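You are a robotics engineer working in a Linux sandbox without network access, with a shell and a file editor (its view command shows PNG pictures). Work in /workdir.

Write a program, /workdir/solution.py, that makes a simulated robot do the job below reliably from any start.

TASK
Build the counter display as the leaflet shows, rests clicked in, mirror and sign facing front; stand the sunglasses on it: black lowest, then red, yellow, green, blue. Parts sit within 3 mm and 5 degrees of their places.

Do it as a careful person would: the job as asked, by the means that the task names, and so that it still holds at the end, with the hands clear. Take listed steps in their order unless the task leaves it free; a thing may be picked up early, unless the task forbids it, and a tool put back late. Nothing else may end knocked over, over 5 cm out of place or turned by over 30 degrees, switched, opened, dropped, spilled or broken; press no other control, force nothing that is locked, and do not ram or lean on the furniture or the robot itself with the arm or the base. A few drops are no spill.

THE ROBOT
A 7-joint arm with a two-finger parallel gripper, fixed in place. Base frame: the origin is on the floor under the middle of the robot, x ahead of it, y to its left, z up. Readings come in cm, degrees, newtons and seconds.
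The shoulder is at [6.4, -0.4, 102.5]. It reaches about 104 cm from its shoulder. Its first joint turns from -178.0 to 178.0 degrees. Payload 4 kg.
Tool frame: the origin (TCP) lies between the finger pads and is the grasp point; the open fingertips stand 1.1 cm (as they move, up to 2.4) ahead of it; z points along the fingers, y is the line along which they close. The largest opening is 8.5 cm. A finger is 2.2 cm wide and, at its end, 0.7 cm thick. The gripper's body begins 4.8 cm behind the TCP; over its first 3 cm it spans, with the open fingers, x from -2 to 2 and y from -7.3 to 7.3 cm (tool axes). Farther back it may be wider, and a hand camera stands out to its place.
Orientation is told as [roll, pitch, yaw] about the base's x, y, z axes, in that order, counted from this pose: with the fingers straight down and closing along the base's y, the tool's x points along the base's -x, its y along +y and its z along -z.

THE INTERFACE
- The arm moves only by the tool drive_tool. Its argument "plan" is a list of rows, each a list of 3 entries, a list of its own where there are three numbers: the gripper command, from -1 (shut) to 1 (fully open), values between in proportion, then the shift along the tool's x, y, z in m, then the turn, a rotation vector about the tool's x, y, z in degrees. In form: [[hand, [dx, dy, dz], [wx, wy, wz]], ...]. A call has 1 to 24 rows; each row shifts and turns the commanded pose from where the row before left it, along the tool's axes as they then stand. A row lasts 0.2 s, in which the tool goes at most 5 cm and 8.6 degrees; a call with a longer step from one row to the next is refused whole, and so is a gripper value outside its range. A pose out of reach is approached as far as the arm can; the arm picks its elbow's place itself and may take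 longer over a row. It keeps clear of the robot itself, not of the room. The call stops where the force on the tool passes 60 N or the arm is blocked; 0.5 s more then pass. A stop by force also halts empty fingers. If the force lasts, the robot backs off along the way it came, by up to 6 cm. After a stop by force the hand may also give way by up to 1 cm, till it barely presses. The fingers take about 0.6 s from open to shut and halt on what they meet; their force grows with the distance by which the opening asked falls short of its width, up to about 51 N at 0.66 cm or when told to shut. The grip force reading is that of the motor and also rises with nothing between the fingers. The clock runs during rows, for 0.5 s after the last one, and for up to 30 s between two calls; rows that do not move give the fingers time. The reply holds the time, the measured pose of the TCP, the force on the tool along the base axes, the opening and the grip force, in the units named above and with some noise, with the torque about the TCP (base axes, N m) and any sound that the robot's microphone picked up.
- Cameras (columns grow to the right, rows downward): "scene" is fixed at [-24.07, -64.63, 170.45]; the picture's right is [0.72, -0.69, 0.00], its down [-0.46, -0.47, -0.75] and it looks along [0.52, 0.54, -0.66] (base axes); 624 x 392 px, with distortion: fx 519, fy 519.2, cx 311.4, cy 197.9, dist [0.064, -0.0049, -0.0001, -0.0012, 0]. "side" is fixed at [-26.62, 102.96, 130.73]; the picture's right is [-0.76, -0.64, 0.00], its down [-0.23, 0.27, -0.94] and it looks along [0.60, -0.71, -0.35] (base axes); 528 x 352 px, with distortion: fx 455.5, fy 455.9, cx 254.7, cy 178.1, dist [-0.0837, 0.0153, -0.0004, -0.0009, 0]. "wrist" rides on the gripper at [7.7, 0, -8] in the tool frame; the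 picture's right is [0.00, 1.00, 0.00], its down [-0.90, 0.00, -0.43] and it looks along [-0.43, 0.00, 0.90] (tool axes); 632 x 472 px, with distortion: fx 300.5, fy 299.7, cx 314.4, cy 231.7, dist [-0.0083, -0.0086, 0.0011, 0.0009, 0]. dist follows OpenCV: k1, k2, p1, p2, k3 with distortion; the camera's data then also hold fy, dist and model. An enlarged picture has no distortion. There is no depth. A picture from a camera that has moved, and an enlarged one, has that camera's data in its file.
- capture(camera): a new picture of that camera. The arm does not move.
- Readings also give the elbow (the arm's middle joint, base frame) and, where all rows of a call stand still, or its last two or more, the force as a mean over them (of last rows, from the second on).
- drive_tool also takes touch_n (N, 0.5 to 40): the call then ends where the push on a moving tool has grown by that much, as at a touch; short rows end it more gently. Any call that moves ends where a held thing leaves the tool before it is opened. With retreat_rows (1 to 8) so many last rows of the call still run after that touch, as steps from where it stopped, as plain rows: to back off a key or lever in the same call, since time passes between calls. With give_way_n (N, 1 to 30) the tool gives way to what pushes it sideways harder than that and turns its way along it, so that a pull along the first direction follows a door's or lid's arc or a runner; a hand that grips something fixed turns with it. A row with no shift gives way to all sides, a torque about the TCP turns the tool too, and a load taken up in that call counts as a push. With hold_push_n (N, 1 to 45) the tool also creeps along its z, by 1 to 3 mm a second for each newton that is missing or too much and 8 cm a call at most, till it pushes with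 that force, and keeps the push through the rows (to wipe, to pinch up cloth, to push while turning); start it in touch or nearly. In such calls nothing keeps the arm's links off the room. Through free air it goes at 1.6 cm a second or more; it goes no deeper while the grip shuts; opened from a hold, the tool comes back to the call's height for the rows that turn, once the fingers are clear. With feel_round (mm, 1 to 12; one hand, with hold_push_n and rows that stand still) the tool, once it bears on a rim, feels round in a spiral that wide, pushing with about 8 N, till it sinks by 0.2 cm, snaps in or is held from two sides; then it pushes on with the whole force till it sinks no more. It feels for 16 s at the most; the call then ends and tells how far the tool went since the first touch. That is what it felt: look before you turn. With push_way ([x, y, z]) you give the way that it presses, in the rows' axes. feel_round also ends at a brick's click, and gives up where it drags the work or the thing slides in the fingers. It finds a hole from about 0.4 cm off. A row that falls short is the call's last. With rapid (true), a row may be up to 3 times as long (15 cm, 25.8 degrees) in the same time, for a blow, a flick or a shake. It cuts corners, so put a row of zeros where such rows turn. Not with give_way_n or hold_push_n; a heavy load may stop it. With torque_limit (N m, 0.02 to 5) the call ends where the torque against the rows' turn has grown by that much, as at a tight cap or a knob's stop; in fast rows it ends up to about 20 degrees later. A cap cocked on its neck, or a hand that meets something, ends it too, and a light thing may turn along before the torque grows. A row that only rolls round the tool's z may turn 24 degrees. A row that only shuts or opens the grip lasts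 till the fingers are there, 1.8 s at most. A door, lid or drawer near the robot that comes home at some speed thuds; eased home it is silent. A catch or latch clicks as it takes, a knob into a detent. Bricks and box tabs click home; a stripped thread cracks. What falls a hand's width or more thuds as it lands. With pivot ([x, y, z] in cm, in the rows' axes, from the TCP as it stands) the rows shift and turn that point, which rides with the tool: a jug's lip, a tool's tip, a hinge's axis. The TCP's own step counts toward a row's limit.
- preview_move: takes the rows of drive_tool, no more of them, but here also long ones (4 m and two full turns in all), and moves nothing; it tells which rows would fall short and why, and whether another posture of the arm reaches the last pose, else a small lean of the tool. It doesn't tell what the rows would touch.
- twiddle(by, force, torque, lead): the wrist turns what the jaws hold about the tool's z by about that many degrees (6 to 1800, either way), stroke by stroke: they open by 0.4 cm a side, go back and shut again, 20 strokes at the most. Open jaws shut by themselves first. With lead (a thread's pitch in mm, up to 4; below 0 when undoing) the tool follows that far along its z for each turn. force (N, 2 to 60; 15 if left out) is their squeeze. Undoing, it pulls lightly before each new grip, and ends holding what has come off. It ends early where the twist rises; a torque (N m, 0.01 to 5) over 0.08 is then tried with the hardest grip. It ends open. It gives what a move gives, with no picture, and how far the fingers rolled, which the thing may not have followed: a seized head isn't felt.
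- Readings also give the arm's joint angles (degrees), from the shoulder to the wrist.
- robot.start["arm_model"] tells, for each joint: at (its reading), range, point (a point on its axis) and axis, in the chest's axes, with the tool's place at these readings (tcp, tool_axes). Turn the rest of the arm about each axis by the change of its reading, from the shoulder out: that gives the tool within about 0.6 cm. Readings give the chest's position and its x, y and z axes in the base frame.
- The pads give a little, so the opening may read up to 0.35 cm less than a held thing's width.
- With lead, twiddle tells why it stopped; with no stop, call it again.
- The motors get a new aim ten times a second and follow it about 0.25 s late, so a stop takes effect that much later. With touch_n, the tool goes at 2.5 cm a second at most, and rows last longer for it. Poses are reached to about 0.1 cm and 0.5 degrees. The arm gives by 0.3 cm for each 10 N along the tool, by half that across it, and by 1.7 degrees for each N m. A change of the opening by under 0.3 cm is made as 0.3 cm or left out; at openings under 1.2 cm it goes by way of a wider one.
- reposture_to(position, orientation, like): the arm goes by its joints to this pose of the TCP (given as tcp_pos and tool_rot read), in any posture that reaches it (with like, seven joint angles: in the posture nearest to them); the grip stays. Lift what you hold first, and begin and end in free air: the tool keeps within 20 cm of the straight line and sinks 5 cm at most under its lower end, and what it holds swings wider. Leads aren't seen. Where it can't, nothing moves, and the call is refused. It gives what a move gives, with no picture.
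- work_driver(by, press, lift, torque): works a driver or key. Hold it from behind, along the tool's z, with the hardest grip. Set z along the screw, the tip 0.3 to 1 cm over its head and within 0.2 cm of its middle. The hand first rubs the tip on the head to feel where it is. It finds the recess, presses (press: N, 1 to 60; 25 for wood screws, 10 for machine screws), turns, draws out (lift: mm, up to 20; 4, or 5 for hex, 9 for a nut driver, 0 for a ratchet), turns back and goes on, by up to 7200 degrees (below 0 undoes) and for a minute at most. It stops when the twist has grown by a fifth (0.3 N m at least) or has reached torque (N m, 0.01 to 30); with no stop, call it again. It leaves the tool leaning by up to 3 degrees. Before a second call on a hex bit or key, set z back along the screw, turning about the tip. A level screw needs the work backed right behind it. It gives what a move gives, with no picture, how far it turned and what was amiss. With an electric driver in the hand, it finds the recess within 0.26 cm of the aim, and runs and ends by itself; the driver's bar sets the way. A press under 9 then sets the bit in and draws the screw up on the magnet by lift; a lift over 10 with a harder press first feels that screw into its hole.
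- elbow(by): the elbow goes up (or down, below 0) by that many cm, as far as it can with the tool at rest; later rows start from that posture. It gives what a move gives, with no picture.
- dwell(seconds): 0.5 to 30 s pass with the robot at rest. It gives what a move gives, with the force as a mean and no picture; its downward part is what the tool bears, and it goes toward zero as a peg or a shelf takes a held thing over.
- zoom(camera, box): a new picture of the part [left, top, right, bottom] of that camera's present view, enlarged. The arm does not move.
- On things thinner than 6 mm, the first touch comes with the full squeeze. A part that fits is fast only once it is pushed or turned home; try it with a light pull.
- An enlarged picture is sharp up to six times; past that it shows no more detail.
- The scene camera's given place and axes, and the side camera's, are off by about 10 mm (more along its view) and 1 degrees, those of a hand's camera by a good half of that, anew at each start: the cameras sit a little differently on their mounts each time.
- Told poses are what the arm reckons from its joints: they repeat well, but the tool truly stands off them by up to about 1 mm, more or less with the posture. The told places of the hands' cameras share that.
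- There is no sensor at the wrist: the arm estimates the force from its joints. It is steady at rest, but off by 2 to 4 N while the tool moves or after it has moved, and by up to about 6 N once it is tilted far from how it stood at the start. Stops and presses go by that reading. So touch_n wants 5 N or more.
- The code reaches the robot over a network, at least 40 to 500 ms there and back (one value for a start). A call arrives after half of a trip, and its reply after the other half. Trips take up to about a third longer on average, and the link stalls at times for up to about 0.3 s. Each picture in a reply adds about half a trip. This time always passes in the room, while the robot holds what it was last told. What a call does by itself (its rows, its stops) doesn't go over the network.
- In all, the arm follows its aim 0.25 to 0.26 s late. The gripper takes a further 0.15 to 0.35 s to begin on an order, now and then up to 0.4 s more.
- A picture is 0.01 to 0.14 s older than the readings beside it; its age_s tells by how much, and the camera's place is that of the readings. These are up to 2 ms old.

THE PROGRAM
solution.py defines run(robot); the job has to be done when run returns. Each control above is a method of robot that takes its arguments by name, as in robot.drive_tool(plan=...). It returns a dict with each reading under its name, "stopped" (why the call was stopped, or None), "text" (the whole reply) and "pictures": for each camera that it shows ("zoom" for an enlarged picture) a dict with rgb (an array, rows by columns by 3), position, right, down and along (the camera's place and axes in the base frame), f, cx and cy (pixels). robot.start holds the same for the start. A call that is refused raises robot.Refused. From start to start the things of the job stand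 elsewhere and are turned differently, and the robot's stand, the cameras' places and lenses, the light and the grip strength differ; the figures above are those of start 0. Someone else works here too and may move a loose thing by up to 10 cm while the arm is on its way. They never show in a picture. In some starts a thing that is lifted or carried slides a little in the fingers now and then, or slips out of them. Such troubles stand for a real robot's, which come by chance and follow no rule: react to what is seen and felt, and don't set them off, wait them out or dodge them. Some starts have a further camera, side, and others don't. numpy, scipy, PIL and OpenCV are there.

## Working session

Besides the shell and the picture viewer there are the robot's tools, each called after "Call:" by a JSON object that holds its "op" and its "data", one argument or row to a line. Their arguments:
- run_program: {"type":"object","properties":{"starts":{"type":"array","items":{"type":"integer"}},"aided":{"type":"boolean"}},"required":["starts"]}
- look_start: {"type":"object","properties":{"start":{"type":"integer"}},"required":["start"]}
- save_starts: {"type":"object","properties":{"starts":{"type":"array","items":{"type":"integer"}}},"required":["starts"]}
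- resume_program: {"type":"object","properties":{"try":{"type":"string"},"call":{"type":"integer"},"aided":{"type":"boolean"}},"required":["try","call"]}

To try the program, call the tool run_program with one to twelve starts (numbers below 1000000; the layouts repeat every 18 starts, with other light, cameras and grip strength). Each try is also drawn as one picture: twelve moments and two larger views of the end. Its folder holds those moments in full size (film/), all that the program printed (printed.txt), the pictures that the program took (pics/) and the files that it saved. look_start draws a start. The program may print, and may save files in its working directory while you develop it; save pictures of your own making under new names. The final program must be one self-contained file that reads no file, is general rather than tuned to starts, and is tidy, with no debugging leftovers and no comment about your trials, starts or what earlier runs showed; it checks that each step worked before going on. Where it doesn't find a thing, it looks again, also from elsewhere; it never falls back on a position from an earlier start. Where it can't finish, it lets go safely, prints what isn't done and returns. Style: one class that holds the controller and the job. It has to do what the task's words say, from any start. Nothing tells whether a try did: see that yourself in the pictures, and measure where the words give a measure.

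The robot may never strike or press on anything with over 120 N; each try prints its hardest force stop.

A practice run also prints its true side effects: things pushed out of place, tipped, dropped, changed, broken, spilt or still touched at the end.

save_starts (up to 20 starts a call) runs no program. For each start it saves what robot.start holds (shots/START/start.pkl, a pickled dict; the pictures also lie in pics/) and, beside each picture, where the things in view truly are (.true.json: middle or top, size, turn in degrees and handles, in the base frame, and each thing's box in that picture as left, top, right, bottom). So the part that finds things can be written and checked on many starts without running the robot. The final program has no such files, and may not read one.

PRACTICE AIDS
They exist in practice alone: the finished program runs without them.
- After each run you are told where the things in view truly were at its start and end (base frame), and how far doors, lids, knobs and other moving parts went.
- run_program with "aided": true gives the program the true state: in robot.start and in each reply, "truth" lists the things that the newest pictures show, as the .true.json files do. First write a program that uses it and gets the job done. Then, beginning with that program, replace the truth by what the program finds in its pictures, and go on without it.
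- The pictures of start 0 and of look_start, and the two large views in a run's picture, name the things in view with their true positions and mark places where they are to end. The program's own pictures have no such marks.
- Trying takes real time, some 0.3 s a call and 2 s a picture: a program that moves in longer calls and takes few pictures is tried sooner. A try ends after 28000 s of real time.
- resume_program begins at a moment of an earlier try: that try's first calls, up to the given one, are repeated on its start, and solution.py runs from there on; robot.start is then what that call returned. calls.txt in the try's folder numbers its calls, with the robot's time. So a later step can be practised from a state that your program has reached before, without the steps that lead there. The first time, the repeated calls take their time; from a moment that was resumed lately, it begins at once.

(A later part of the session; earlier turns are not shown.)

```bash
cd /workdir && ls && wc -l src/*.py solution.py && cat build.sh && cat drops.py && cat devhook.py
```

```text
build.sh
devhook.py
dims1.py
dims2.py
dims3.py
drops.py
dv.py
e1.py
e2.py
ed.py
fitlib.py
g0.py
hs.py
lg.sh
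lib0.py
lib1.py
mont.py
par1.json
par2.json
par3.json
pics
pl.py
resume.py
runs
sh.py
shots
sil.py
solution.py
src
src_017
src_029
src_034
st.py
start0
t.py
t1.py
t10.py
t11.py
t12.py
t13.py
t14.py
t15.py
t16.py
t17.py
t18.py
t19.py
t2.py
t3.py
t4.py
t5.py
t6.py
t7.py
t8.py
t9.py
tab.py
tn.py
topng.py
v
xm.py
   176 src/a_geo.py
   310 src/b_parts.py
   401 src/c_vis.py
   277 src/d_ctl.py
   785 src/e_job.py
  2097 solution.py
  4046 total
#!/bin/bash
cd /workdir; cat src/a_geo.py src/b_parts.py src/c_vis.py src/d_ctl.py src/e_job.py "$@" > solution.py; python3 -c "import solution"

import random
WANT=dict(side=1,shelf=2,rest=2,sign=1,mirror=1,glasses=2)
class Dropper(Dev):
    def __init__(s,robot):
        super().__init__(robot); s.rng=random.Random(int(robot.start['pictures']['scene']['f']*1000)); s.armed=False
        s.todo={p for k,n in WANT.items() for p in s.rng.sample([p for p in PLACES if p[0]==k],n)}; s.count={}
    def insert(s,move):
        s.armed=move.place in s.todo; s.todo.discard(move.place); s.what=move.place
        return super().insert(move)
    def run_rows(s,poses,**guards):
        if not(s.armed and s.held and not guards): return super().run_rows(poses,**guards)
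        s.armed=False; poses=list(poses); k=s.rng.randrange(max(min(len(poses),16)-2,1)); batch=poses[:k+3]
        steps=[inverse(a)@b for a,b in zip([s.aim]+batch,batch)]; wide=(s.width+.5)/4.25-1
        plan=[[wide if i>=k else -1.,(q[:3,3]/100).tolist(),np.degrees(rotation_vector(q)).tolist()] for i,q in enumerate(steps)]
        s.read(s.robot.drive_tool(plan=plan)); s.read(s.robot.drive_tool(plan=[[-1.,[0,0,0],[0,0,0]]]*4))
        log('DROP c%d'%s.robot.n,*s.what,'row',k,'of',len(poses),s.rel(s.pose_of(s.held)),'w',s.width); s.stopped='dropped'; s.note('DROP',*s.what)
        pickle.dump(dict(call=s.robot.n,**s.state()),open('s_%.0f.pkl'%s.last['t'],'wb'))
        return False
    def choose(s,place):
        m=super().choose(place)
        if m is None: s.count[place]=s.count.get(place,0)+1
        if s.count.get(place,0)>1: raise StopIteration(place)
        return m
    def fill(s):
        while True:
            try:
                if super().fill(): return True
                place=next(p for p in s.open_places() if p not in s.built)
            except StopIteration as e: place=e.value
            s.note('GAVE UP',*place); log('GAVE UP',*place)
            if place[0] in('side',): return False
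            gone=[place]+([('rest',place[1]),('glasses',place[1])] if place[0]=='shelf' else [])
            PLACES[:]=[p for p in PLACES if p not in gone]
            keep=[p for p in s.parts if not(p.pose is None and p.name==place[0])]; s.parts=keep
    def note(s,*a):
        if a[0] not in('thud','noclick','lost','nomove'): Dev.notes.append(' '.join(map(str,a)).replace('glasses','gl').replace('unseated','uns'))
DisplayBuilder=Dropper


import pickle, time, traceback, warnings
warnings.simplefilter("ignore")
np.set_printoptions(precision=2,suppress=True,linewidth=170)
def S(f): return '%.2f/%.2f'%(f.support,f.weakest)
def P6(T): return '[%.2f %.2f %.2f | %.1f %.1f %.1f]'%(*T[:3,3],*Rotation.from_matrix(T[:3,:3]).as_euler('xyz',degrees=True))
LOG=open('log.txt','w'); CALLS=open('moves.txt','w')
def log(*a): print(*a,file=LOG,flush=True)
_fit=fit; LAST=[]
def fit(*a,**k):
    r=_fit(*a,**k); LAST.append(r); del LAST[:-40]; return r
_best=best_of; BEST=[0]
def best_of(F): BEST[0]=_best(F); return BEST[0]
class Spy:
    def __init__(s,robot): s.r=robot; s.truth=robot.start.get('truth') or []; s.n=0
    def __getattr__(s,k):
        f=getattr(s.r,k)
        if k in('start','Refused'): return f
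        def g(**a):
            s.n+=1; r=f(**a)
            if k!='zoom': print(s.n,k[:6],len(a.get('plan',[])),*[x for x in a if x!='plan'],'t%.1f'%r['t'],r['tcp_pos'],r['tool_rot'],'F',r['force'],'w',r['width'],(r.get('stopped') or '')[:50],file=CALLS,flush=True)
            if k=='zoom' and a['camera']=='wrist': s.truth=r.get('truth') or []
            return r
        return g
class Dev(DisplayBuilder):
    n=0; notes=[]
    def __init__(s,robot): super().__init__(Spy(robot))
    def rel(s,T): return P6(inverse(s.tray.pose)@T)
    def note(s,*a): Dev.notes.append(' '.join(map(str,a))+' t%.0f'%s.last['t'])
    def tr(s,p):
        if p.pose is None: return ''
        e=p.shape.edges.reshape(-1,3); c=apply(s.pose_of(p),(e.min(0)+e.max(0))/2)
        T=[t for t in s.robot.truth if p.name in t['name'] and (p.colour or '') in t['name']]
        if not T: return ''
        t=min(T,key=lambda t:np.linalg.norm(t['centre']-c))
        if p.name=='rest' and np.linalg.norm(t['centre']-c)>2: return ''
        return 'TRUE%s y%.0f t%d'%((t['centre']-c).round(2),t['yaw'],t['tilt'])
    def state(s): return dict(tray=s.tray.pose,base=s.base.pose,room=s.room,opening=s.opening,tool=s.tool,width=s.width,cams={c.name:(c.mount,c.wood) for c in [s.wrist,*s.cameras.values()]},
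        parts=[(p.name,p.colour,None if p.pose is None else s.pose_of(p),p.place,p is s.held) for p in s.parts],clicked=[p.clicked for p in s.parts])
    def look(s,*a,**k):
        v=super().look(*a,**k); w=v.camera is s.wrist; Dev.n+=w
        pickle.dump(dict(rgb=v.rgb,told=v.told,f=v.f,centre=v.centre,robot=v.robot,name=v.camera.name,truth=s.robot.truth,call=s.robot.n,**s.state()),open('v%03d%s.pkl'%(Dev.n,'' if w else v.camera.name),'wb'))
        if w: log('   v%d t%.0f c%d'%(Dev.n,s.last['t'],s.robot.n),'q',s.joints.round().astype(int),'w',s.width)
        return v
    def read(s,r):
        super().read(r); s.last=r
        if (r.get('stopped') and 'as was asked' not in r['stopped']) or s.fell_short or 'heard' in r.get('text',''): log('   ! t%.1f'%r['t'],r['tcp_pos'],r['force'],'w',r['width'],[l[:75] for l in r['text'].split('\n') if l.startswith(('stopp','out','heard','fel'))])
        if 'left the tool' in (r.get('stopped') or '') and getattr(s,'held',None): s.note('SLIP',s.held.name)
        if 'thud' in r.get('text',''): s.note('thud')
    def set_up_camera(s,c):
        r=super().set_up_camera(c); log('camera',c.name,r,'%.2f %d'%(LAST[-1].support,LAST[-1].count),P6(c.mount),c.wood); return r
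    def steadied(s,v,play,*a):
        p=v.pose; r=super().steadied(v,play,*a)
        if play[0]<.5: log('   far',v.camera.name,'%.2f %d'%(r.support,r.count),(inverse(p)@v.pose)[:3,3])
        return r
    def survey(s):
        r=super().survey(); log('tray',P6(s.tray.pose),'base',s.rel(s.base.pose),'mount',P6(s.wrist.mount),'wood',s.wrist.wood,r); return r
    def take_stock(s,views):
        old=[p.pose for p in s.parts]; r=super().take_stock(views); log('STOCK',r,len(views),'v%d'%Dev.n)
        for p,o in zip(s.parts,old):
            if p.place is None and (o is None or p.pose is None or max(np.divide(difference(o,p.pose),(.6,5)))>1): log('  stock',p.name,p.colour or '',None if p.pose is None else s.rel(p.pose),s.tr(p))
        if not r: s.note('lost',*[p.name for p in s.parts if p.pose is None])
        return r
    def choose(s,place):
        t=time.time(); m=super().choose(place); pickle.dump(dict(call=s.robot.n,**s.state()),open('s_%.0f.pkl'%s.last['t'],'wb'))
        if m: log('MOVE t%.0f c%d'%(s.last['t'],s.robot.n),*place,'from',s.rel(m.part.pose),'grip',m.grip.width,m.grip.contact,'dir',m.grip.pose[:3,2],'cam',m.grip.pose[:3,0].round(),'tilts',m.pick_tilt,m.place_tilt,'cost %.1f'%m.cost,'' if m.place else 'stage '+s.rel(m.stage))
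        else: log('NO MOVE',place); s.note('nomove',*place)
        return m
    def refit(s,*a):
        s.rf=super().refit(*a); return s.rf
    def recognise(s,views,part,poses,*a,**k):
        s.rf=None; r=super().recognise(views,part,poses,*a,**k)
        if len(poses)==1 and (len(views)<3 or not r): log('   seen' if len(views)<3 else '  stock not',part.name,r,S(s.rf),s.rf.count,P6(inverse(poses[0])@s.rf.pose),s.tr(part))
        return r
    def pick(s,m):
        r=super().pick(m); log('   picked',r,'w',s.width,'F',s.force)
        if not r: s.note('nopick',m.part.name)
        return r
    def track_held(s,v):
        a=s.held.pose; del LAST[:]; r=super().track_held(v); log('   held',r,S(LAST[0]),S(LAST[1]),LAST[0].count,'HUNT '+S(BEST[0]) if len(LAST)>2 else '',P6(inverse(a)@s.held.pose),s.tr(s.held)); return r
    def track_display(s,v,hosts,without):
        a=s.base.pose; r=super().track_display(v,hosts,without); f=LAST[-1-len(hosts)*r]
        log('   disp',r,'%.2f %d'%(f.support,f.count),P6(inverse(a)@s.base.pose),*[s.tr(h) for h in hosts]); return r
    def lower(s,m,*a):
        r,f=super().lower(m,*a); log('   lowered left %.2f'%s.height_left(m),'F',s.force-f,'lat',(s.tool-s.carry_pose(m,0))[:2,3])
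        if not r: s.note('retry',m.part.name)
        return r,f
    def thread(s,m):
        r,f=super().thread(m); log('   threaded',r,'left %.2f'%s.height_left(m),'F',s.force-f,'lat',(s.tool-s.carry_pose(m,0))[:2,3])
        if not r: s.note('retry',m.part.name)
        return r,f
    def wipe(s,way,steps,e):
        n=s.robot.n; r=super().wipe(way,steps,e); log('   wipe','xy'[int(abs(way[1])>.5)],r,'calls',n,s.robot.n); return r
    def press(s,free,limit):
        z=s.tool[2,3]; r=super().press(free,limit); log('   press',r,'F',s.force-free,'dz %.2f'%(s.tool[2,3]-z))
        if not r: s.note('noclick')
        return r
    def seated(s,place,views,*a):
        r=super().seated(place,views,*a); f=BEST[0]
        log('   seated',r,S(f),f.count,P6(inverse(s.seat(place))@f.pose),s.tr(s.built[place]))
        if not r: s.note('unseated',*place,r)
        return r
DisplayBuilder=Dev; _run=run
def run(robot):
    t=time.time()
    if 'arm_model' in robot.start: pickle.dump(robot.start,open('start.pkl','wb'))
    try: _run(robot)
    except Exception: log(traceback.format_exc()); print(traceback.format_exc()[-300:])
    print('notes'," | ".join(Dev.notes[:40]),'real %.0f'%(time.time()-t))
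```

```bash
cd /workdir && cat src/a_geo.py src/b_parts.py
```

```text
"""Builds the counter display and stands the sunglasses on it.

Lengths are in cm, angles in degrees, poses are 4x4 matrices. The frame of every part has x
toward the back of the display, y to the left and z up when the part is in its place.
"""
import contextlib
import itertools
from types import SimpleNamespace as Record

import cv2
import numpy as np
from scipy.linalg import eigvalsh
from scipy.spatial import ConvexHull
from scipy.spatial.transform import Rotation

# ---------------------------------------------------------------------------- geometry


def shift(x=0.0, y=0.0, z=0.0):
    pose = np.eye(4)
    pose[:3, 3] = x, y, z
    return pose


def spin(vector):
    """The pose that turns by a rotation vector given in radians."""
    pose = np.eye(4)
    pose[:3, :3] = cv2.Rodrigues(np.array(vector, float))[0]
    return pose


def turn(axis, degrees):
    return spin(np.eye(3)["xyz".index(axis)] * np.radians(degrees))


def about(point, motion):
    """The motion, carried out about a point instead of the origin."""
    return shift(*point) @ motion @ shift(*-np.array(point, float))


def inverse(pose):
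    return np.linalg.inv(pose)


def apply(pose, points):
    return np.asarray(points, float) @ pose[:3, :3].T + pose[:3, 3]


def rotation_vector(pose):
    return Rotation.from_matrix(pose[:3, :3]).as_rotvec()


def levelled(pose):
    return shift(*pose[:3, 3]) @ turn("z", np.degrees(np.arctan2(pose[1, 0], pose[0, 0])))


def difference(a, b):
    """Distance and angle between two poses."""
    angle = np.degrees(np.linalg.norm(rotation_vector(inverse(a) @ b)))
    return np.linalg.norm(a[:3, 3] - b[:3, 3]), angle


def boxes(*spans):
    """Boxes from (x0, x1, y0, y1, z0, z1), each as the matrix that maps the unit cube onto it."""
    result = np.tile(np.eye(4), (len(spans), 1, 1))
    for box, span in zip(result, spans):
        low, high = np.array(span[0::2], float), np.array(span[1::2], float)
        box[:3, :3] = np.diag(np.abs(high - low) / 2)
        box[:3, 3] = (high + low) / 2
    return result


def grown(solids, margin):
    result = solids.copy()
    result[:, :3, :3] *= 1 + margin / np.linalg.norm(solids[:, :3, :3], axis=1, keepdims=True)
    return result


def clearance(bodies, obstacles, limit=2.0):
    """For each set of boxes in bodies, its gap to the obstacles (negative inside), up to limit."""
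    gaps = np.full(len(bodies), limit)
    centre, extent = bodies[..., :3, 3], np.abs(bodies[..., :3, :3]).sum(-1)
    middle, size = obstacles[:, :3, 3], np.abs(obstacles[:, :3, :3]).sum(-1)
    low, high = (centre - extent).min((0, 1)) - limit, (centre + extent).max((0, 1)) + limit
    near = ((middle + size > low) & (middle - size < high)).all(1)
    obstacles, middle, size = obstacles[near], middle[near], size[near]
    apart = np.abs(centre[:, :, None] - middle) - extent[:, :, None] - size
    body, piece, other = np.nonzero((apart < limit).all(-1))
    if len(body):
        a, b = bodies[body, piece, :3].swapaxes(1, 2), obstacles[other, :3].swapaxes(1, 2)
        crossed = np.cross(a[:, :3, None], b[:, None, :3]).reshape(-1, 9, 3)
        axes = np.concatenate([a[:, :3], b[:, :3], crossed], 1)
        axes /= np.maximum(np.linalg.norm(axes, axis=2, keepdims=True), 1e-9)
        spans = np.abs(axes @ np.concatenate([a[:, :3], b[:, :3]], 1).swapaxes(1, 2)).sum(2)
        gap = np.abs((axes * (a[:, 3] - b[:, 3])[:, None]).sum(2)) - spans
        np.minimum.at(gaps, body, np.where(spans > 1e-3, gap, -np.inf).max(1))
    return gaps


def first_hit(starts, ends, solids, skin=0.03):
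    """For straight lines, the share of each that lies before the first of the solid boxes."""
    half = np.linalg.norm(solids[:, :3, :3], axis=1)
    axes = solids[:, :3, :3] / half[:, None]
    origin = (np.atleast_2d(starts) - solids[:, None, :3, 3]) @ axes
    ray = (ends - starts) @ axes
    ray[np.abs(ray) < 1e-9] = 1e-9
    half = np.maximum(half - skin, 1e-3)[:, None]
    first, second = (-half - origin) / ray, (half - origin) / ray
    enter, leave = np.minimum(first, second).max(2), np.maximum(first, second).min(2)
    return np.where((enter < leave) & (leave > 0), enter, np.inf).min(0, initial=np.inf)


def hidden(eye, points, solids, skin=0.03):
    return first_hit(eye, points, solids, skin) < 1


def beam(start, end, radius):
    """A box that joins two points."""
    way = end - start
    frame = shift(*start)
    frame[:3, :3] = Rotation.align_vectors([way], [(0, 0, 1)])[0].as_matrix()
    return frame @ boxes((-radius, radius, -radius, radius, -radius, np.linalg.norm(way) + radius))


# ---------------------------------------------------------------------------- the hand

DOWN = np.diag([-1.0, 1.0, -1.0, 1.0])


def tip_ahead(width):
    """How far the fingertips stand ahead of the TCP at this opening."""
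    return np.sqrt(5.75 ** 2 - (width / 2 - 0.57) ** 2) - 3.32


def hand_boxes(width):
    """The hand at this opening, in the tool frame. The first four boxes are the fingers."""
    def link(start, end, radius, half_x):
        way = end - start
        length = np.linalg.norm(way)
        return (shift(0, *start) @ turn("x", np.degrees(np.arctan2(way[1], way[0])))
                @ boxes((-half_x, half_x, -radius / 2, length + radius / 2, -radius, radius)))

    inner, tip = width / 2, tip_ahead(width)
    pivot = np.array([inner + 0.75, tip - 4.45])
    outer = pivot + (1.8, -0.65)
    swing = 0.8 * (1 - width / 8.5) - 0.13
    knuckle = np.array([3.06 + 3.18 * np.cos(swing), -8.37 + 3.18 * np.sin(swing)])
    finger = boxes((-1.1, 1.1, inner, inner + 0.7, tip - 3.75, tip),
                   (-1.1, 1.1, inner + 0.7, inner + 1.3, tip - 4.4, tip - 0.65))
    links = np.concatenate([link(pivot + (0.2, 0.7), outer, 0.55, 1.4),
                            link(outer, knuckle, 0.55, 1.2),
                            link(knuckle, np.array([3.06, -8.37]), 0.65, 1.2),
                            link(pivot, np.array([1.32, -7.77]), 0.55, 1.95)])
    body = boxes((-2, 2, -4.2, 4.2, -10.2, -4.8), (-3.75, 3.75, -3.75, 3.75, -14, -8.3),
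                 (-5.4, -3.1, -1.5, 1.5, -12.2, -8.3), (3, 7.6, -4.8, 4.8, -16.4, -14.1),
                 (-4.6, 4.6, -4.6, 4.6, -36, -14), (3.7, 9.7, -1.4, 1.4, -11.7, -8.3))
    other = turn("z", 180)
    return np.concatenate([finger, other @ finger, links, other @ links, body])


def attitude(pose):
    """Splits a tool orientation into its lean from the vertical and its turn about it."""
    axis = np.cross([0, 0, -1], pose[:3, 2])
    angle = np.arccos(np.clip(-pose[2, 2], -1, 1))
    lean = axis * angle / max(np.linalg.norm(axis), 1e-9)
    upright = spin(-lean) @ pose @ DOWN
    return lean, np.degrees(np.arctan2(upright[1, 0], upright[0, 0]))


def glide(start, end, shares, extra_turn=0):
    """Poses on the way between two poses; extra_turn adds whole turns about the vertical."""
    (lean, heading), (new_lean, new_heading) = attitude(start), attitude(end)
    swing = (new_heading - heading + 180) % 360 - 180 + 360 * extra_turn
    return [shift(*(start[:3, 3] + (end[:3, 3] - start[:3, 3]) * share))
            @ spin(lean + (new_lean - lean) * share) @ turn("z", heading + swing * share) @ DOWN
            for share in shares]


# ---------------------------------------------------------------------------- the kit

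STEP_RUN, STEP_RISE = 4.8, 2.8
BASE_HEIGHT = 1.6
GLASSES_ORDER = ("black", "red", "yellow", "green", "blue")

# Ranges of brightness, redness and yellowness (see tones), counted from those of the tray.
TINTS = {"wood": [(-1.3, 0.7, -0.06, 0.12, -0.13, 0.35)],
         "teak": [(-1.3, 0.5, 0.04, 0.3, -0.2, 0.5)],
         "white": [(-0.8, 1.5, -0.1, 0.1, -0.55, -0.12)], "bright white": [(-0.1, 1.5, -0.1, 0.1, -0.55, -0.1)],
         "white and teal": [(-1.5, 1.5, -2, 0.1, -0.7, -0.12)],
         "black": [(-4, -0.15, -0.14, 0.12, -0.55, -0.15), (-4, -1.15, -0.14, 0.12, -0.55, 0.05)],
         "red": [(-2, 1, 0.3, 4, -0.7, 0.3)], "yellow": [(-1.5, 1, -1.5, -0.1, 0.45, 4)],
         "green": [(-2, 1, -4, -0.25, -0.35, 0.42)], "blue": [(-2, 1, -0.6, 0.25, -4, -0.52)]}


def chain(points):
    points = np.array(points, float)
    return np.stack([points[:-1], points[1:]], 1)


def rectangle(x0, x1, y0, y1, z):
    return chain([(x0, y0, z), (x1, y0, z), (x1, y1, z), (x0, y1, z), (x0, y0, z)])


def box_edges(x0, x1, y0, y1, z0, z1):
    uprights = [((x, y, z0), (x, y, z1)) for x in (x0, x1) for y in (y0, y1)]
    return np.concatenate([rectangle(x0, x1, y0, y1, z0), rectangle(x0, x1, y0, y1, z1), uprights])


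def plate_edges(outline, axis, half):
    """The edges of a plate with this outline, whose thickness runs along the given axis."""
    faces = [np.insert(np.array(outline, float), axis, depth, axis=1) for depth in (-half, half)]
    return np.concatenate([chain(face) for face in faces] + [np.stack(faces, 1)])


def mirrored(outline):
    """A closed outline from its half at positive y."""
    return outline + [(-y, z) for y, z in outline[::-1]] + outline[:1]


def model(tint, solids, edges, body=None):
    """A shape. Its edges have its tint; its body may look different."""
    return Record(solids=boxes(*solids), edges=np.concatenate(edges), tint=TINTS[tint], body=TINTS[body or tint])


def base_model():
    rim = [np.array([((-13.9, y, z), (13.9, y, z)), ((x, -8.9, z), (x, 8.9, z))])
           for x, y in ((-14.5, -9.5), (14.5, 9.5)) for z in (0, -BASE_HEIGHT)]
    slots = [rectangle(-8.66, 11.66, y - 0.44, y + 0.44, 0) for y in (-8.2, 8.2)]
    slots.append(rectangle(-13.69, -13.11, -7.18, 7.18, 0))
    return model("black", [(-14.5, 14.5, -9.5, 9.5, -BASE_HEIGHT, 0)], rim + slots)


def side_model():
    outline, solids = [(-9.4, 0), (-9.4, 1.1), (-13, 1.1)], [(-9.4, 10.6, -0.3, 0.3, 0, 1.2)]
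    for step in range(5):
        x, z = -13 + STEP_RUN * step, 2.7 + STEP_RISE * step
        outline += [(x, z), (x + 1.6, z), (x + 1.6, z + 0.85), (x + 1.72, z + 0.97),
                    (x + 3.08, z + 0.97), (x + 3.2, z + 0.85), (x + 3.2, z), (x + STEP_RUN, z)]
        solids += [(x, 13, -0.3, 0.3, 1.1, z), (x + 1.6, x + 3.2, -0.3, 0.3, z - 0.1, z + 0.85)]
    outline += [(11, 18.6), (11.82, 18.6), (11.82, 16.2), (12.18, 16.2), (12.18, 18.6),
                (13, 18.6), (13, 1.1), (10.6, 1.1), (10.6, 0), (-9.4, 0)]
    solids.append((11, 13, -0.3, 0.3, 1.1, 18.6))
    return model("white", solids, [plate_edges(outline, 1, 0.3)], "bright white")


def shelf_model():
    board, lip = (-1.5, 1.5, -9.5, 9.5, 0, 0.9), (-1.5, -1.24, -7, 7, 0.9, 1.5)
    holes = [rectangle(-0.83, 0.83, y - 0.35, y + 0.35, z) for y in (-8.2, 8.2) for z in (0, 0.9)]
    holes.append(rectangle(-0.6, 0.4, -0.45, 0.45, 0.9))
    return model("teak", [board, lip], [box_edges(*board), rectangle(*lip[:4], 1.5)] + holes)


def rest_model():
    pieces = [(0.7, 1, -1.4, 1.4, 0, 4.2), (-1, 0.7, -0.6, 0.6, 0, 1.9),
              (-0.48, 0.48, -0.4, 0.4, -0.7, 0)]
    rounding = np.tile((0.018, -0.018), 3)
    return model("black", pieces, [box_edges(*piece + rounding) for piece in pieces])


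def sign_model():
    plate = (-0.15, 0.15, -7, 7, 0, 3.4)
    return model("white and teal", [plate], [box_edges(*plate)])


def mirror_model():
    outline = mirrored([(7.82, 0), (7.82, 1.4), (8.58, 1.4), (8.58, 0), (9.5, 0), (9.5, 10.2),
                        (9.27, 10.77), (8.7, 11)])
    return model("black", [(-0.15, 0.15, -9.5, 9.5, 0, 11)], [plate_edges(outline, 0, 0.15)])


def glasses_model():
    outline = np.array(mirrored([
        (0, 3.5), (0.62, 3.35), (0.9, 2.2), (1.33, 0.85), (1.85, 0.26), (2.7, 0.03), (4.2, 0),
        (5.45, 0.2), (6.0, 0.62), (6.3, 1.55), (6.45, 3.45), (6.8, 3.45), (6.8, 4.25),
        (6.4, 4.25), (6.1, 4.6), (5.1, 4.8), (3.3, 4.82), (1.5, 4.77), (0.9, 4.6), (0.65, 4.2),
        (0, 4.2)]))
    frame = plate_edges(outline, 0, 0.2)
    frame[..., 0] += 0.0135 * frame[..., 1] ** 2 - 0.35
    lenses = [(-0.5, -0.15, 1.1 * s, 3.8 * s, 0.2, 4.7) for s in (-1, 1)]
    lenses += [(-0.2, 0.15, 3.8 * s, 6.1 * s, 0.4, 4.6) for s in (-1, 1)]
    temples = [plate_edges([(x, y), (x + 0.22, y), (tip + 0.22, -0.37 * y), (tip, -0.37 * y), (x, y)], 2, 0.32)
               + (0, 0, 3.88) for x, y, tip in ((0.5, 6.7, 0.42), (0.58, -6.7, 0.76))]
    return model("black", lenses + [(0.52, 0.9, -6.6, 6.6, 3.58, 4.18)], [frame] + temples)


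def tray_model():
    """The tray that the kit comes on, with its holders; the origin is under the base."""
    holders = [(-13.2, 12, y - 1.1, y + 1.1, 0, 1.15) for y in (-13.7, 13.7)]
    holders += [(13.4, 15.6, 20, 36, 0, 1.0), (13.4, 15.6, -39, -18, 0, 2.2)]
    sockets = []
    for x in range(-15, 10, 6):
        holders += [(x - 1.4, x + 1.4, -39.5, -36.5, 0, 0.9),
                    (x + 1.03, x + 1.3, -26.6, -23.8, 0, 4.2),
                    (x - 0.7, x + 1.03, -25.75, -24.65, 0, 1.8),
                    (x - 1.0, x - 0.75, -31.2, -19.2, 0, 0.6)]
        sockets.append(rectangle(x - 0.55, x + 0.55, -38.48, -37.52, 0.9))
    pieces = holders + [(-17.5, 16.5, -40.4, 40.4, -0.9, 0)]
    return model("wood", pieces, [box_edges(*piece) for piece in pieces] + sockets)


def moved(shape, pose):
    """The shape as seen from a frame in which it has this pose."""
    return Record(solids=pose @ shape.solids, edges=apply(pose, shape.edges), tint=shape.tint)


BASE_SEAT = shift(0, 0, BASE_HEIGHT)
BASE, TRAY = moved(base_model(), BASE_SEAT), tray_model()

# The table, the leaflet that leans behind the tray, and the neighbouring work, in the tray's frame.
SURROUNDINGS = np.concatenate([
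    boxes((-21, 40, -50, 50, -10, -0.9), (-25, 40, 45, 120, -10, 12), (-40, 40, -120, -52, -10, 30)),
    shift(17.1) @ turn("y", 14.6) @ boxes((0, 3, -5, 90, -1, 30))])


def centre_of(shape):
    return np.average(shape.solids[:, :3, 3], 0, np.abs(np.linalg.det(shape.solids)))


def stances_of(shape):
    """The poses in which a shape lies steadily on a level top, its centre over the origin."""
    points, centre, poses = shape.edges.reshape(-1, 3), centre_of(shape), []
    for *normal, offset in ConvexHull(points).equations:
        pose = spin(Rotation.align_vectors([(0, 0, -1)], [normal])[0].as_rotvec()) @ shift(*-centre)
        height = -offset - centre @ normal
        x, y, z = apply(pose, points).T
        foot = cv2.convexHull(np.float32([x, y]).T[z < 0.02 - height])
        steady = cv2.pointPolygonTest(foot, (0, 0), True) > 0.12 * height
        if steady and all(pose[2, :3] @ other[2, :3] < 0.97 for other in poses):
            poses.append(shift(0, 0, height) @ pose)
    return poses


def grips(closing, width, point, depth, leans, cost=0.0, spread=1.6, stance=np.eye(4)):
    """Grips that close along an axis of the part, as it lies in a stance. The fingers come opened
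    wider by spread, lean about that axis, end at some depth past the point, and open by play to
    let go. The tool comes in at the pose entry and holds the part at pose."""
    choices = []
    for lean, heading in itertools.product(leans, (0, 180) if closing == "y" else (90, 270)):
        frame = inverse(stance) @ shift(*point) @ turn(closing, lean) @ turn("z", heading) @ DOWN
        pose = frame @ shift(0, 0, depth - tip_ahead(width))
        choices.append(Record(width=width, spread=spread, play=min(spread, 0.85), cost=cost + abs(lean) / 12,
                              final=True, contact=apply(frame, (0, 0, depth / 2)), pose=pose, entry=pose))
    return choices


def changed(choices, **values):
    return [Record(**{**vars(grip), **values}) for grip in choices]


def interim(choices):
    """Marks grips as fit for shifting a part on the tray, and hardly for setting it in."""
    return changed(choices, final=False)


def corner(lean):
    """How far the lower corner of a leaning fingertip stands below its middle."""
    return 1.1 * abs(np.sin(np.radians(lean)))


def across(shape, stance, places, leans):
    """Grips from above across a long part that lies in a stance."""
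    x, _, z = apply(stance, shape.edges.reshape(-1, 3)).T
    tips = max(z.max() - 1.6, 0.15)
    low, high = x[z > tips].min(), x[z > tips].max()
    return [grip for y, lean in itertools.product(places, leans) for spread, cost in ((1.6, 0), (0.7, 3))
            for grip in grips("x", high - low, ((low + high) / 2, y, tips + corner(lean)), 0, [lean],
                              cost + y ** 2 / 12, spread, stance)]


def scooping(choices):
    """The same grips for a part that lies over the end of a ledge. The hand can't lie as flat as the
    part, so it comes in steeper and wide open, and the closing fingers tilt the part up."""
    return [changed([grip], entry=grip.pose @ about((0, 0, 3.7), turn("x", angle)), spread=3.4, cost=9)[0]
            for grip in choices for angle in (-23, 23)]


def watched(choices, ends):
    """Makes those grips dearer in which the hand's camera sees neither of the part's ends."""
    for grip in choices:
        x, _, z = apply(inverse(grip.pose), ends).T
        bearing = np.degrees(np.arctan2(7.7 - x, z + 8))
        grip.cost += 0 if ((bearing > -8) & (bearing < 29)).any() else 4
    return choices


def side_grips(_):
    """By its faces or, where it has fallen flat, by its back edge and a step, its post or a tab."""
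    faces = [grip for grip in grips("y", 0.6, (3.8, 0, 11.1), 3, (0, -10, -20), spread=2) if grip.pose[0, 0] < 0]
    spots = ((9.6, 12.6, 6.8, (0, 15, 28), 0), (12, 17, 2, (0, 15, 28), 4), (3.8, 12.3, 1.6, [0], 8), (-1, 9.5, 1.6, [0], 9))
    edges = [grip for x, z, width, leans, cost in spots for lean in leans for face in (-1, 1)
             for grip in grips("x", width, (x, -face * z, corner(lean) - 0.2), 0, [face * lean],
                               cost, 1.0, turn("x", 90 * face))]
    return faces + interim(edges)


def shelf_grips(shape):
    board = across(shape, np.eye(4), (0, -2.5, 2.5, -5, 5, -8.2, 8.2), range(-40, 41, 10))
    others = [grip for y in (0, -2.5, 2.5, -5, 5) for lean in (0, -10, 10)
              for grip in grips("x", 0.26, (-1.37, y, 0.98 + corner(lean)), 0, [lean], 7 + abs(y) / 2)]
    for stance in stances_of(shape):
        if stance[2, 2] < 0.5:
            others += across(shape, stance, (0, -5, 5), (0, -20, 20))
    others += scooping([grip for y in (-8.2, 8.2)
                        for grip in grips("x", 0.9, (-0.45, y, 1.5), 1.5, (0, -25, 25), stance=turn("y", -90))])
    return watched(board + interim(others), [(0, -8.2, 0.9), (0, 8.2, 0.9)])


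def rest_grips(_):
    block = [grip for lean, z in ((0, 0.85), (-10, 0.95), (-20, 1.08), (-32, 1.25), (-45, 1.25),
                                  (-58, 1.0), (-72, 0.95), (-90, 0.95))
             for grip in grips("y", 1.2, (0.3 - 1.1 * np.cos(np.radians(lean)), 0, z), 0, [lean])]
    edges = grips("y", 2.8, (0.85, 0, 2.3), 0.9, (0, -20, 20, 35, 45, 55, 70, 90), 3)
    edges += [grip for lean in (35, 45, 55, 65, 78, 90, 105, 120) for z in (0.7, 1.4, 2.1, 2.8)
              for spread, cost in ((1.6, 5), (0.8, 8))
              for grip in grips("y", 2.8, (0.1 + 1.1 * abs(np.cos(np.radians(lean))), 0, z), 0, [lean], cost, spread)]
    faces = grips("x", 0.3, (0.85, 0, 3.4), 0.6, (0, -30, 30, -45, 45, -60, 60, -90, 90), 5)
    return block[:8] + interim(block[8:] + edges + faces)


def plate_grips(half, height, places):
    return watched([grip for y in places
                    for grip in grips("x", 0.3, (0, y, height), 1.5, range(-48, 49, 12), abs(y) / 4, 2)],
                   [(0, -half, height), (0, half, height)])


def sign_grips(shape):
    lying = [grip for stance in stances_of(shape) for grip in across(shape, stance, (0, -4, 4), [0])]
    ends = [grip for y in (-5.5, 5.5) for grip in grips("x", 0.3, (0, y, 3.4), 1.5, (0, -25, 25))]
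    return plate_grips(7, 3.4, (0, -2.5, 2.5, -5, 5)) + interim(lying + scooping(ends))


def mirror_grips(_):
    """By its top edge or, where it has fallen, by an end."""
    ends = [grip for side in (-1, 1) for z in (4, 6.5, 9)
            for grip in grips("x", 0.3, (0, -side * z, 9.5), 1.5, [side * lean for lean in (0, 20, 40)], 3, 2, turn("x", 90 * side))]
    return plate_grips(9.5, 11, (0, -3, 3, -5.5, 5.5, -7.8, 7.8)) + interim(ends)


def glasses_grips(shape):
    """Across the frame and the folded temples or, where there is little room, on the rim alone."""
    choices = changed([grip for y in (-3.6, 3.6) for grip in grips("x", 1.3, (0.25, y, 4.8), 2.1, (0, -10, 10))],
                      play=1.6)
    choices += [grip for y in (-3.0, 3.0)
                for grip in grips("x", 0.4, (-0.23, y, 4.8), 0.55, [0], 8, stance=about((-0.23, y, 0), turn("z", 1.4 * y)))]
    lying = [grip for stance in stances_of(shape) for grip in across(shape, stance, (-3.6, 3.6), (0, -15, 15, -30, 30))]
    ends = [grip for y in (-4.2, 4.2) for grip in grips("x", 1.3, (0.28, y, 4.8), 2.1, (0, -15, 15))]
    return choices + interim(lying + scooping(ends))


def kind(shape, grips_of, entry, caught, lift, homes=(), play=0, nose=0, sure=0.15,
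         pick_tilts=(0,), place_tilts=(0,), slack=(0.05, 0.05, 0.03, 0.2, 0.2, 0.3)):
    """What there is to know of one kind of part.

    entry, caught: the heights over its seat at which it meets the seat, and is safely in it.
    lift: how far it is drawn up from where it was taken.
    homes: its places in the tray's holders.
    play: how far it tilts in its holder; nose: the height of the point that enters its seat first.
    sure: how well its edges of every direction have to show in a picture, compared with their mean.
    pick_tilts, place_tilts: the tilts toward the robot at which it may be taken and set in.
    slack: how far it can move in its seat.
    """
    return Record(**locals(), grips=grips_of(shape), stances=stances_of(shape))


ROW = range(-15, 10, 6)
KINDS = {
    "side": kind(side_model(), side_grips, entry=1.1, caught=0.8, lift=2.0,
                 homes=[shift(-0.2, y, 0.1) for y in (13.7, -13.7)], slack=(0.1, 0.05, 0.03, 0.7, 0.1, 0.2)),
    "shelf": kind(shelf_model(), shelf_grips, entry=1.0, caught=0.75, lift=1.6, sure=0.58),
    "rest": kind(rest_model(), rest_grips, entry=0.7, caught=0.38, lift=1.6, sure=0.58,
                 homes=[shift(x, -38, 0.9) for x in ROW]),
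    "sign": kind(sign_model(), sign_grips, entry=1.1, caught=0.85, lift=1.8, homes=[shift(14.5, 28, 0.1)],
                 play=3, pick_tilts=(0, 3, 6, 9, 12), slack=(0.05, 0.15, 0.03, 0.2, 2, 0.3)),
    "mirror": kind(mirror_model(), mirror_grips, entry=3.8, caught=0.9, lift=2.8, homes=[shift(14.5, -28.5, 0.1)],
                   play=2, nose=1.4, pick_tilts=(0, 2, 4), place_tilts=(0, 2, 4, 6, 8, 10, 13, 15, 17, 19),
                   slack=(0.05, 0.1, 0.03, 0.2, 1, 0.3)),
    "glasses": kind(glasses_model(), glasses_grips, entry=1.9, caught=0.4, lift=2.6, play=6,
                    homes=[shift(x - 0.3, -25.2, 0) @ turn("y", 4) for x in ROW], pick_tilts=(2, 6),
                    place_tilts=(3, 5, 7), slack=(0.15, 0.3, 0.05, 0.5, 3, 1.5))}

# The ends of the mirror's and the left side's holders, over which a lying part can be laid.
LEDGES = [shift(14.5, -37.4, 2.2), shift(-11.6, 13.7, 1.15) @ turn("z", 90)]

# The places to fill, in the leaflet's order.
PLACES = ([("side", 0), ("side", 1)] + [(name, step) for name in ("shelf", "rest") for step in range(5)]
          + [("sign", 0), ("mirror", 0)] + [("glasses", step) for step in range(5)])
```

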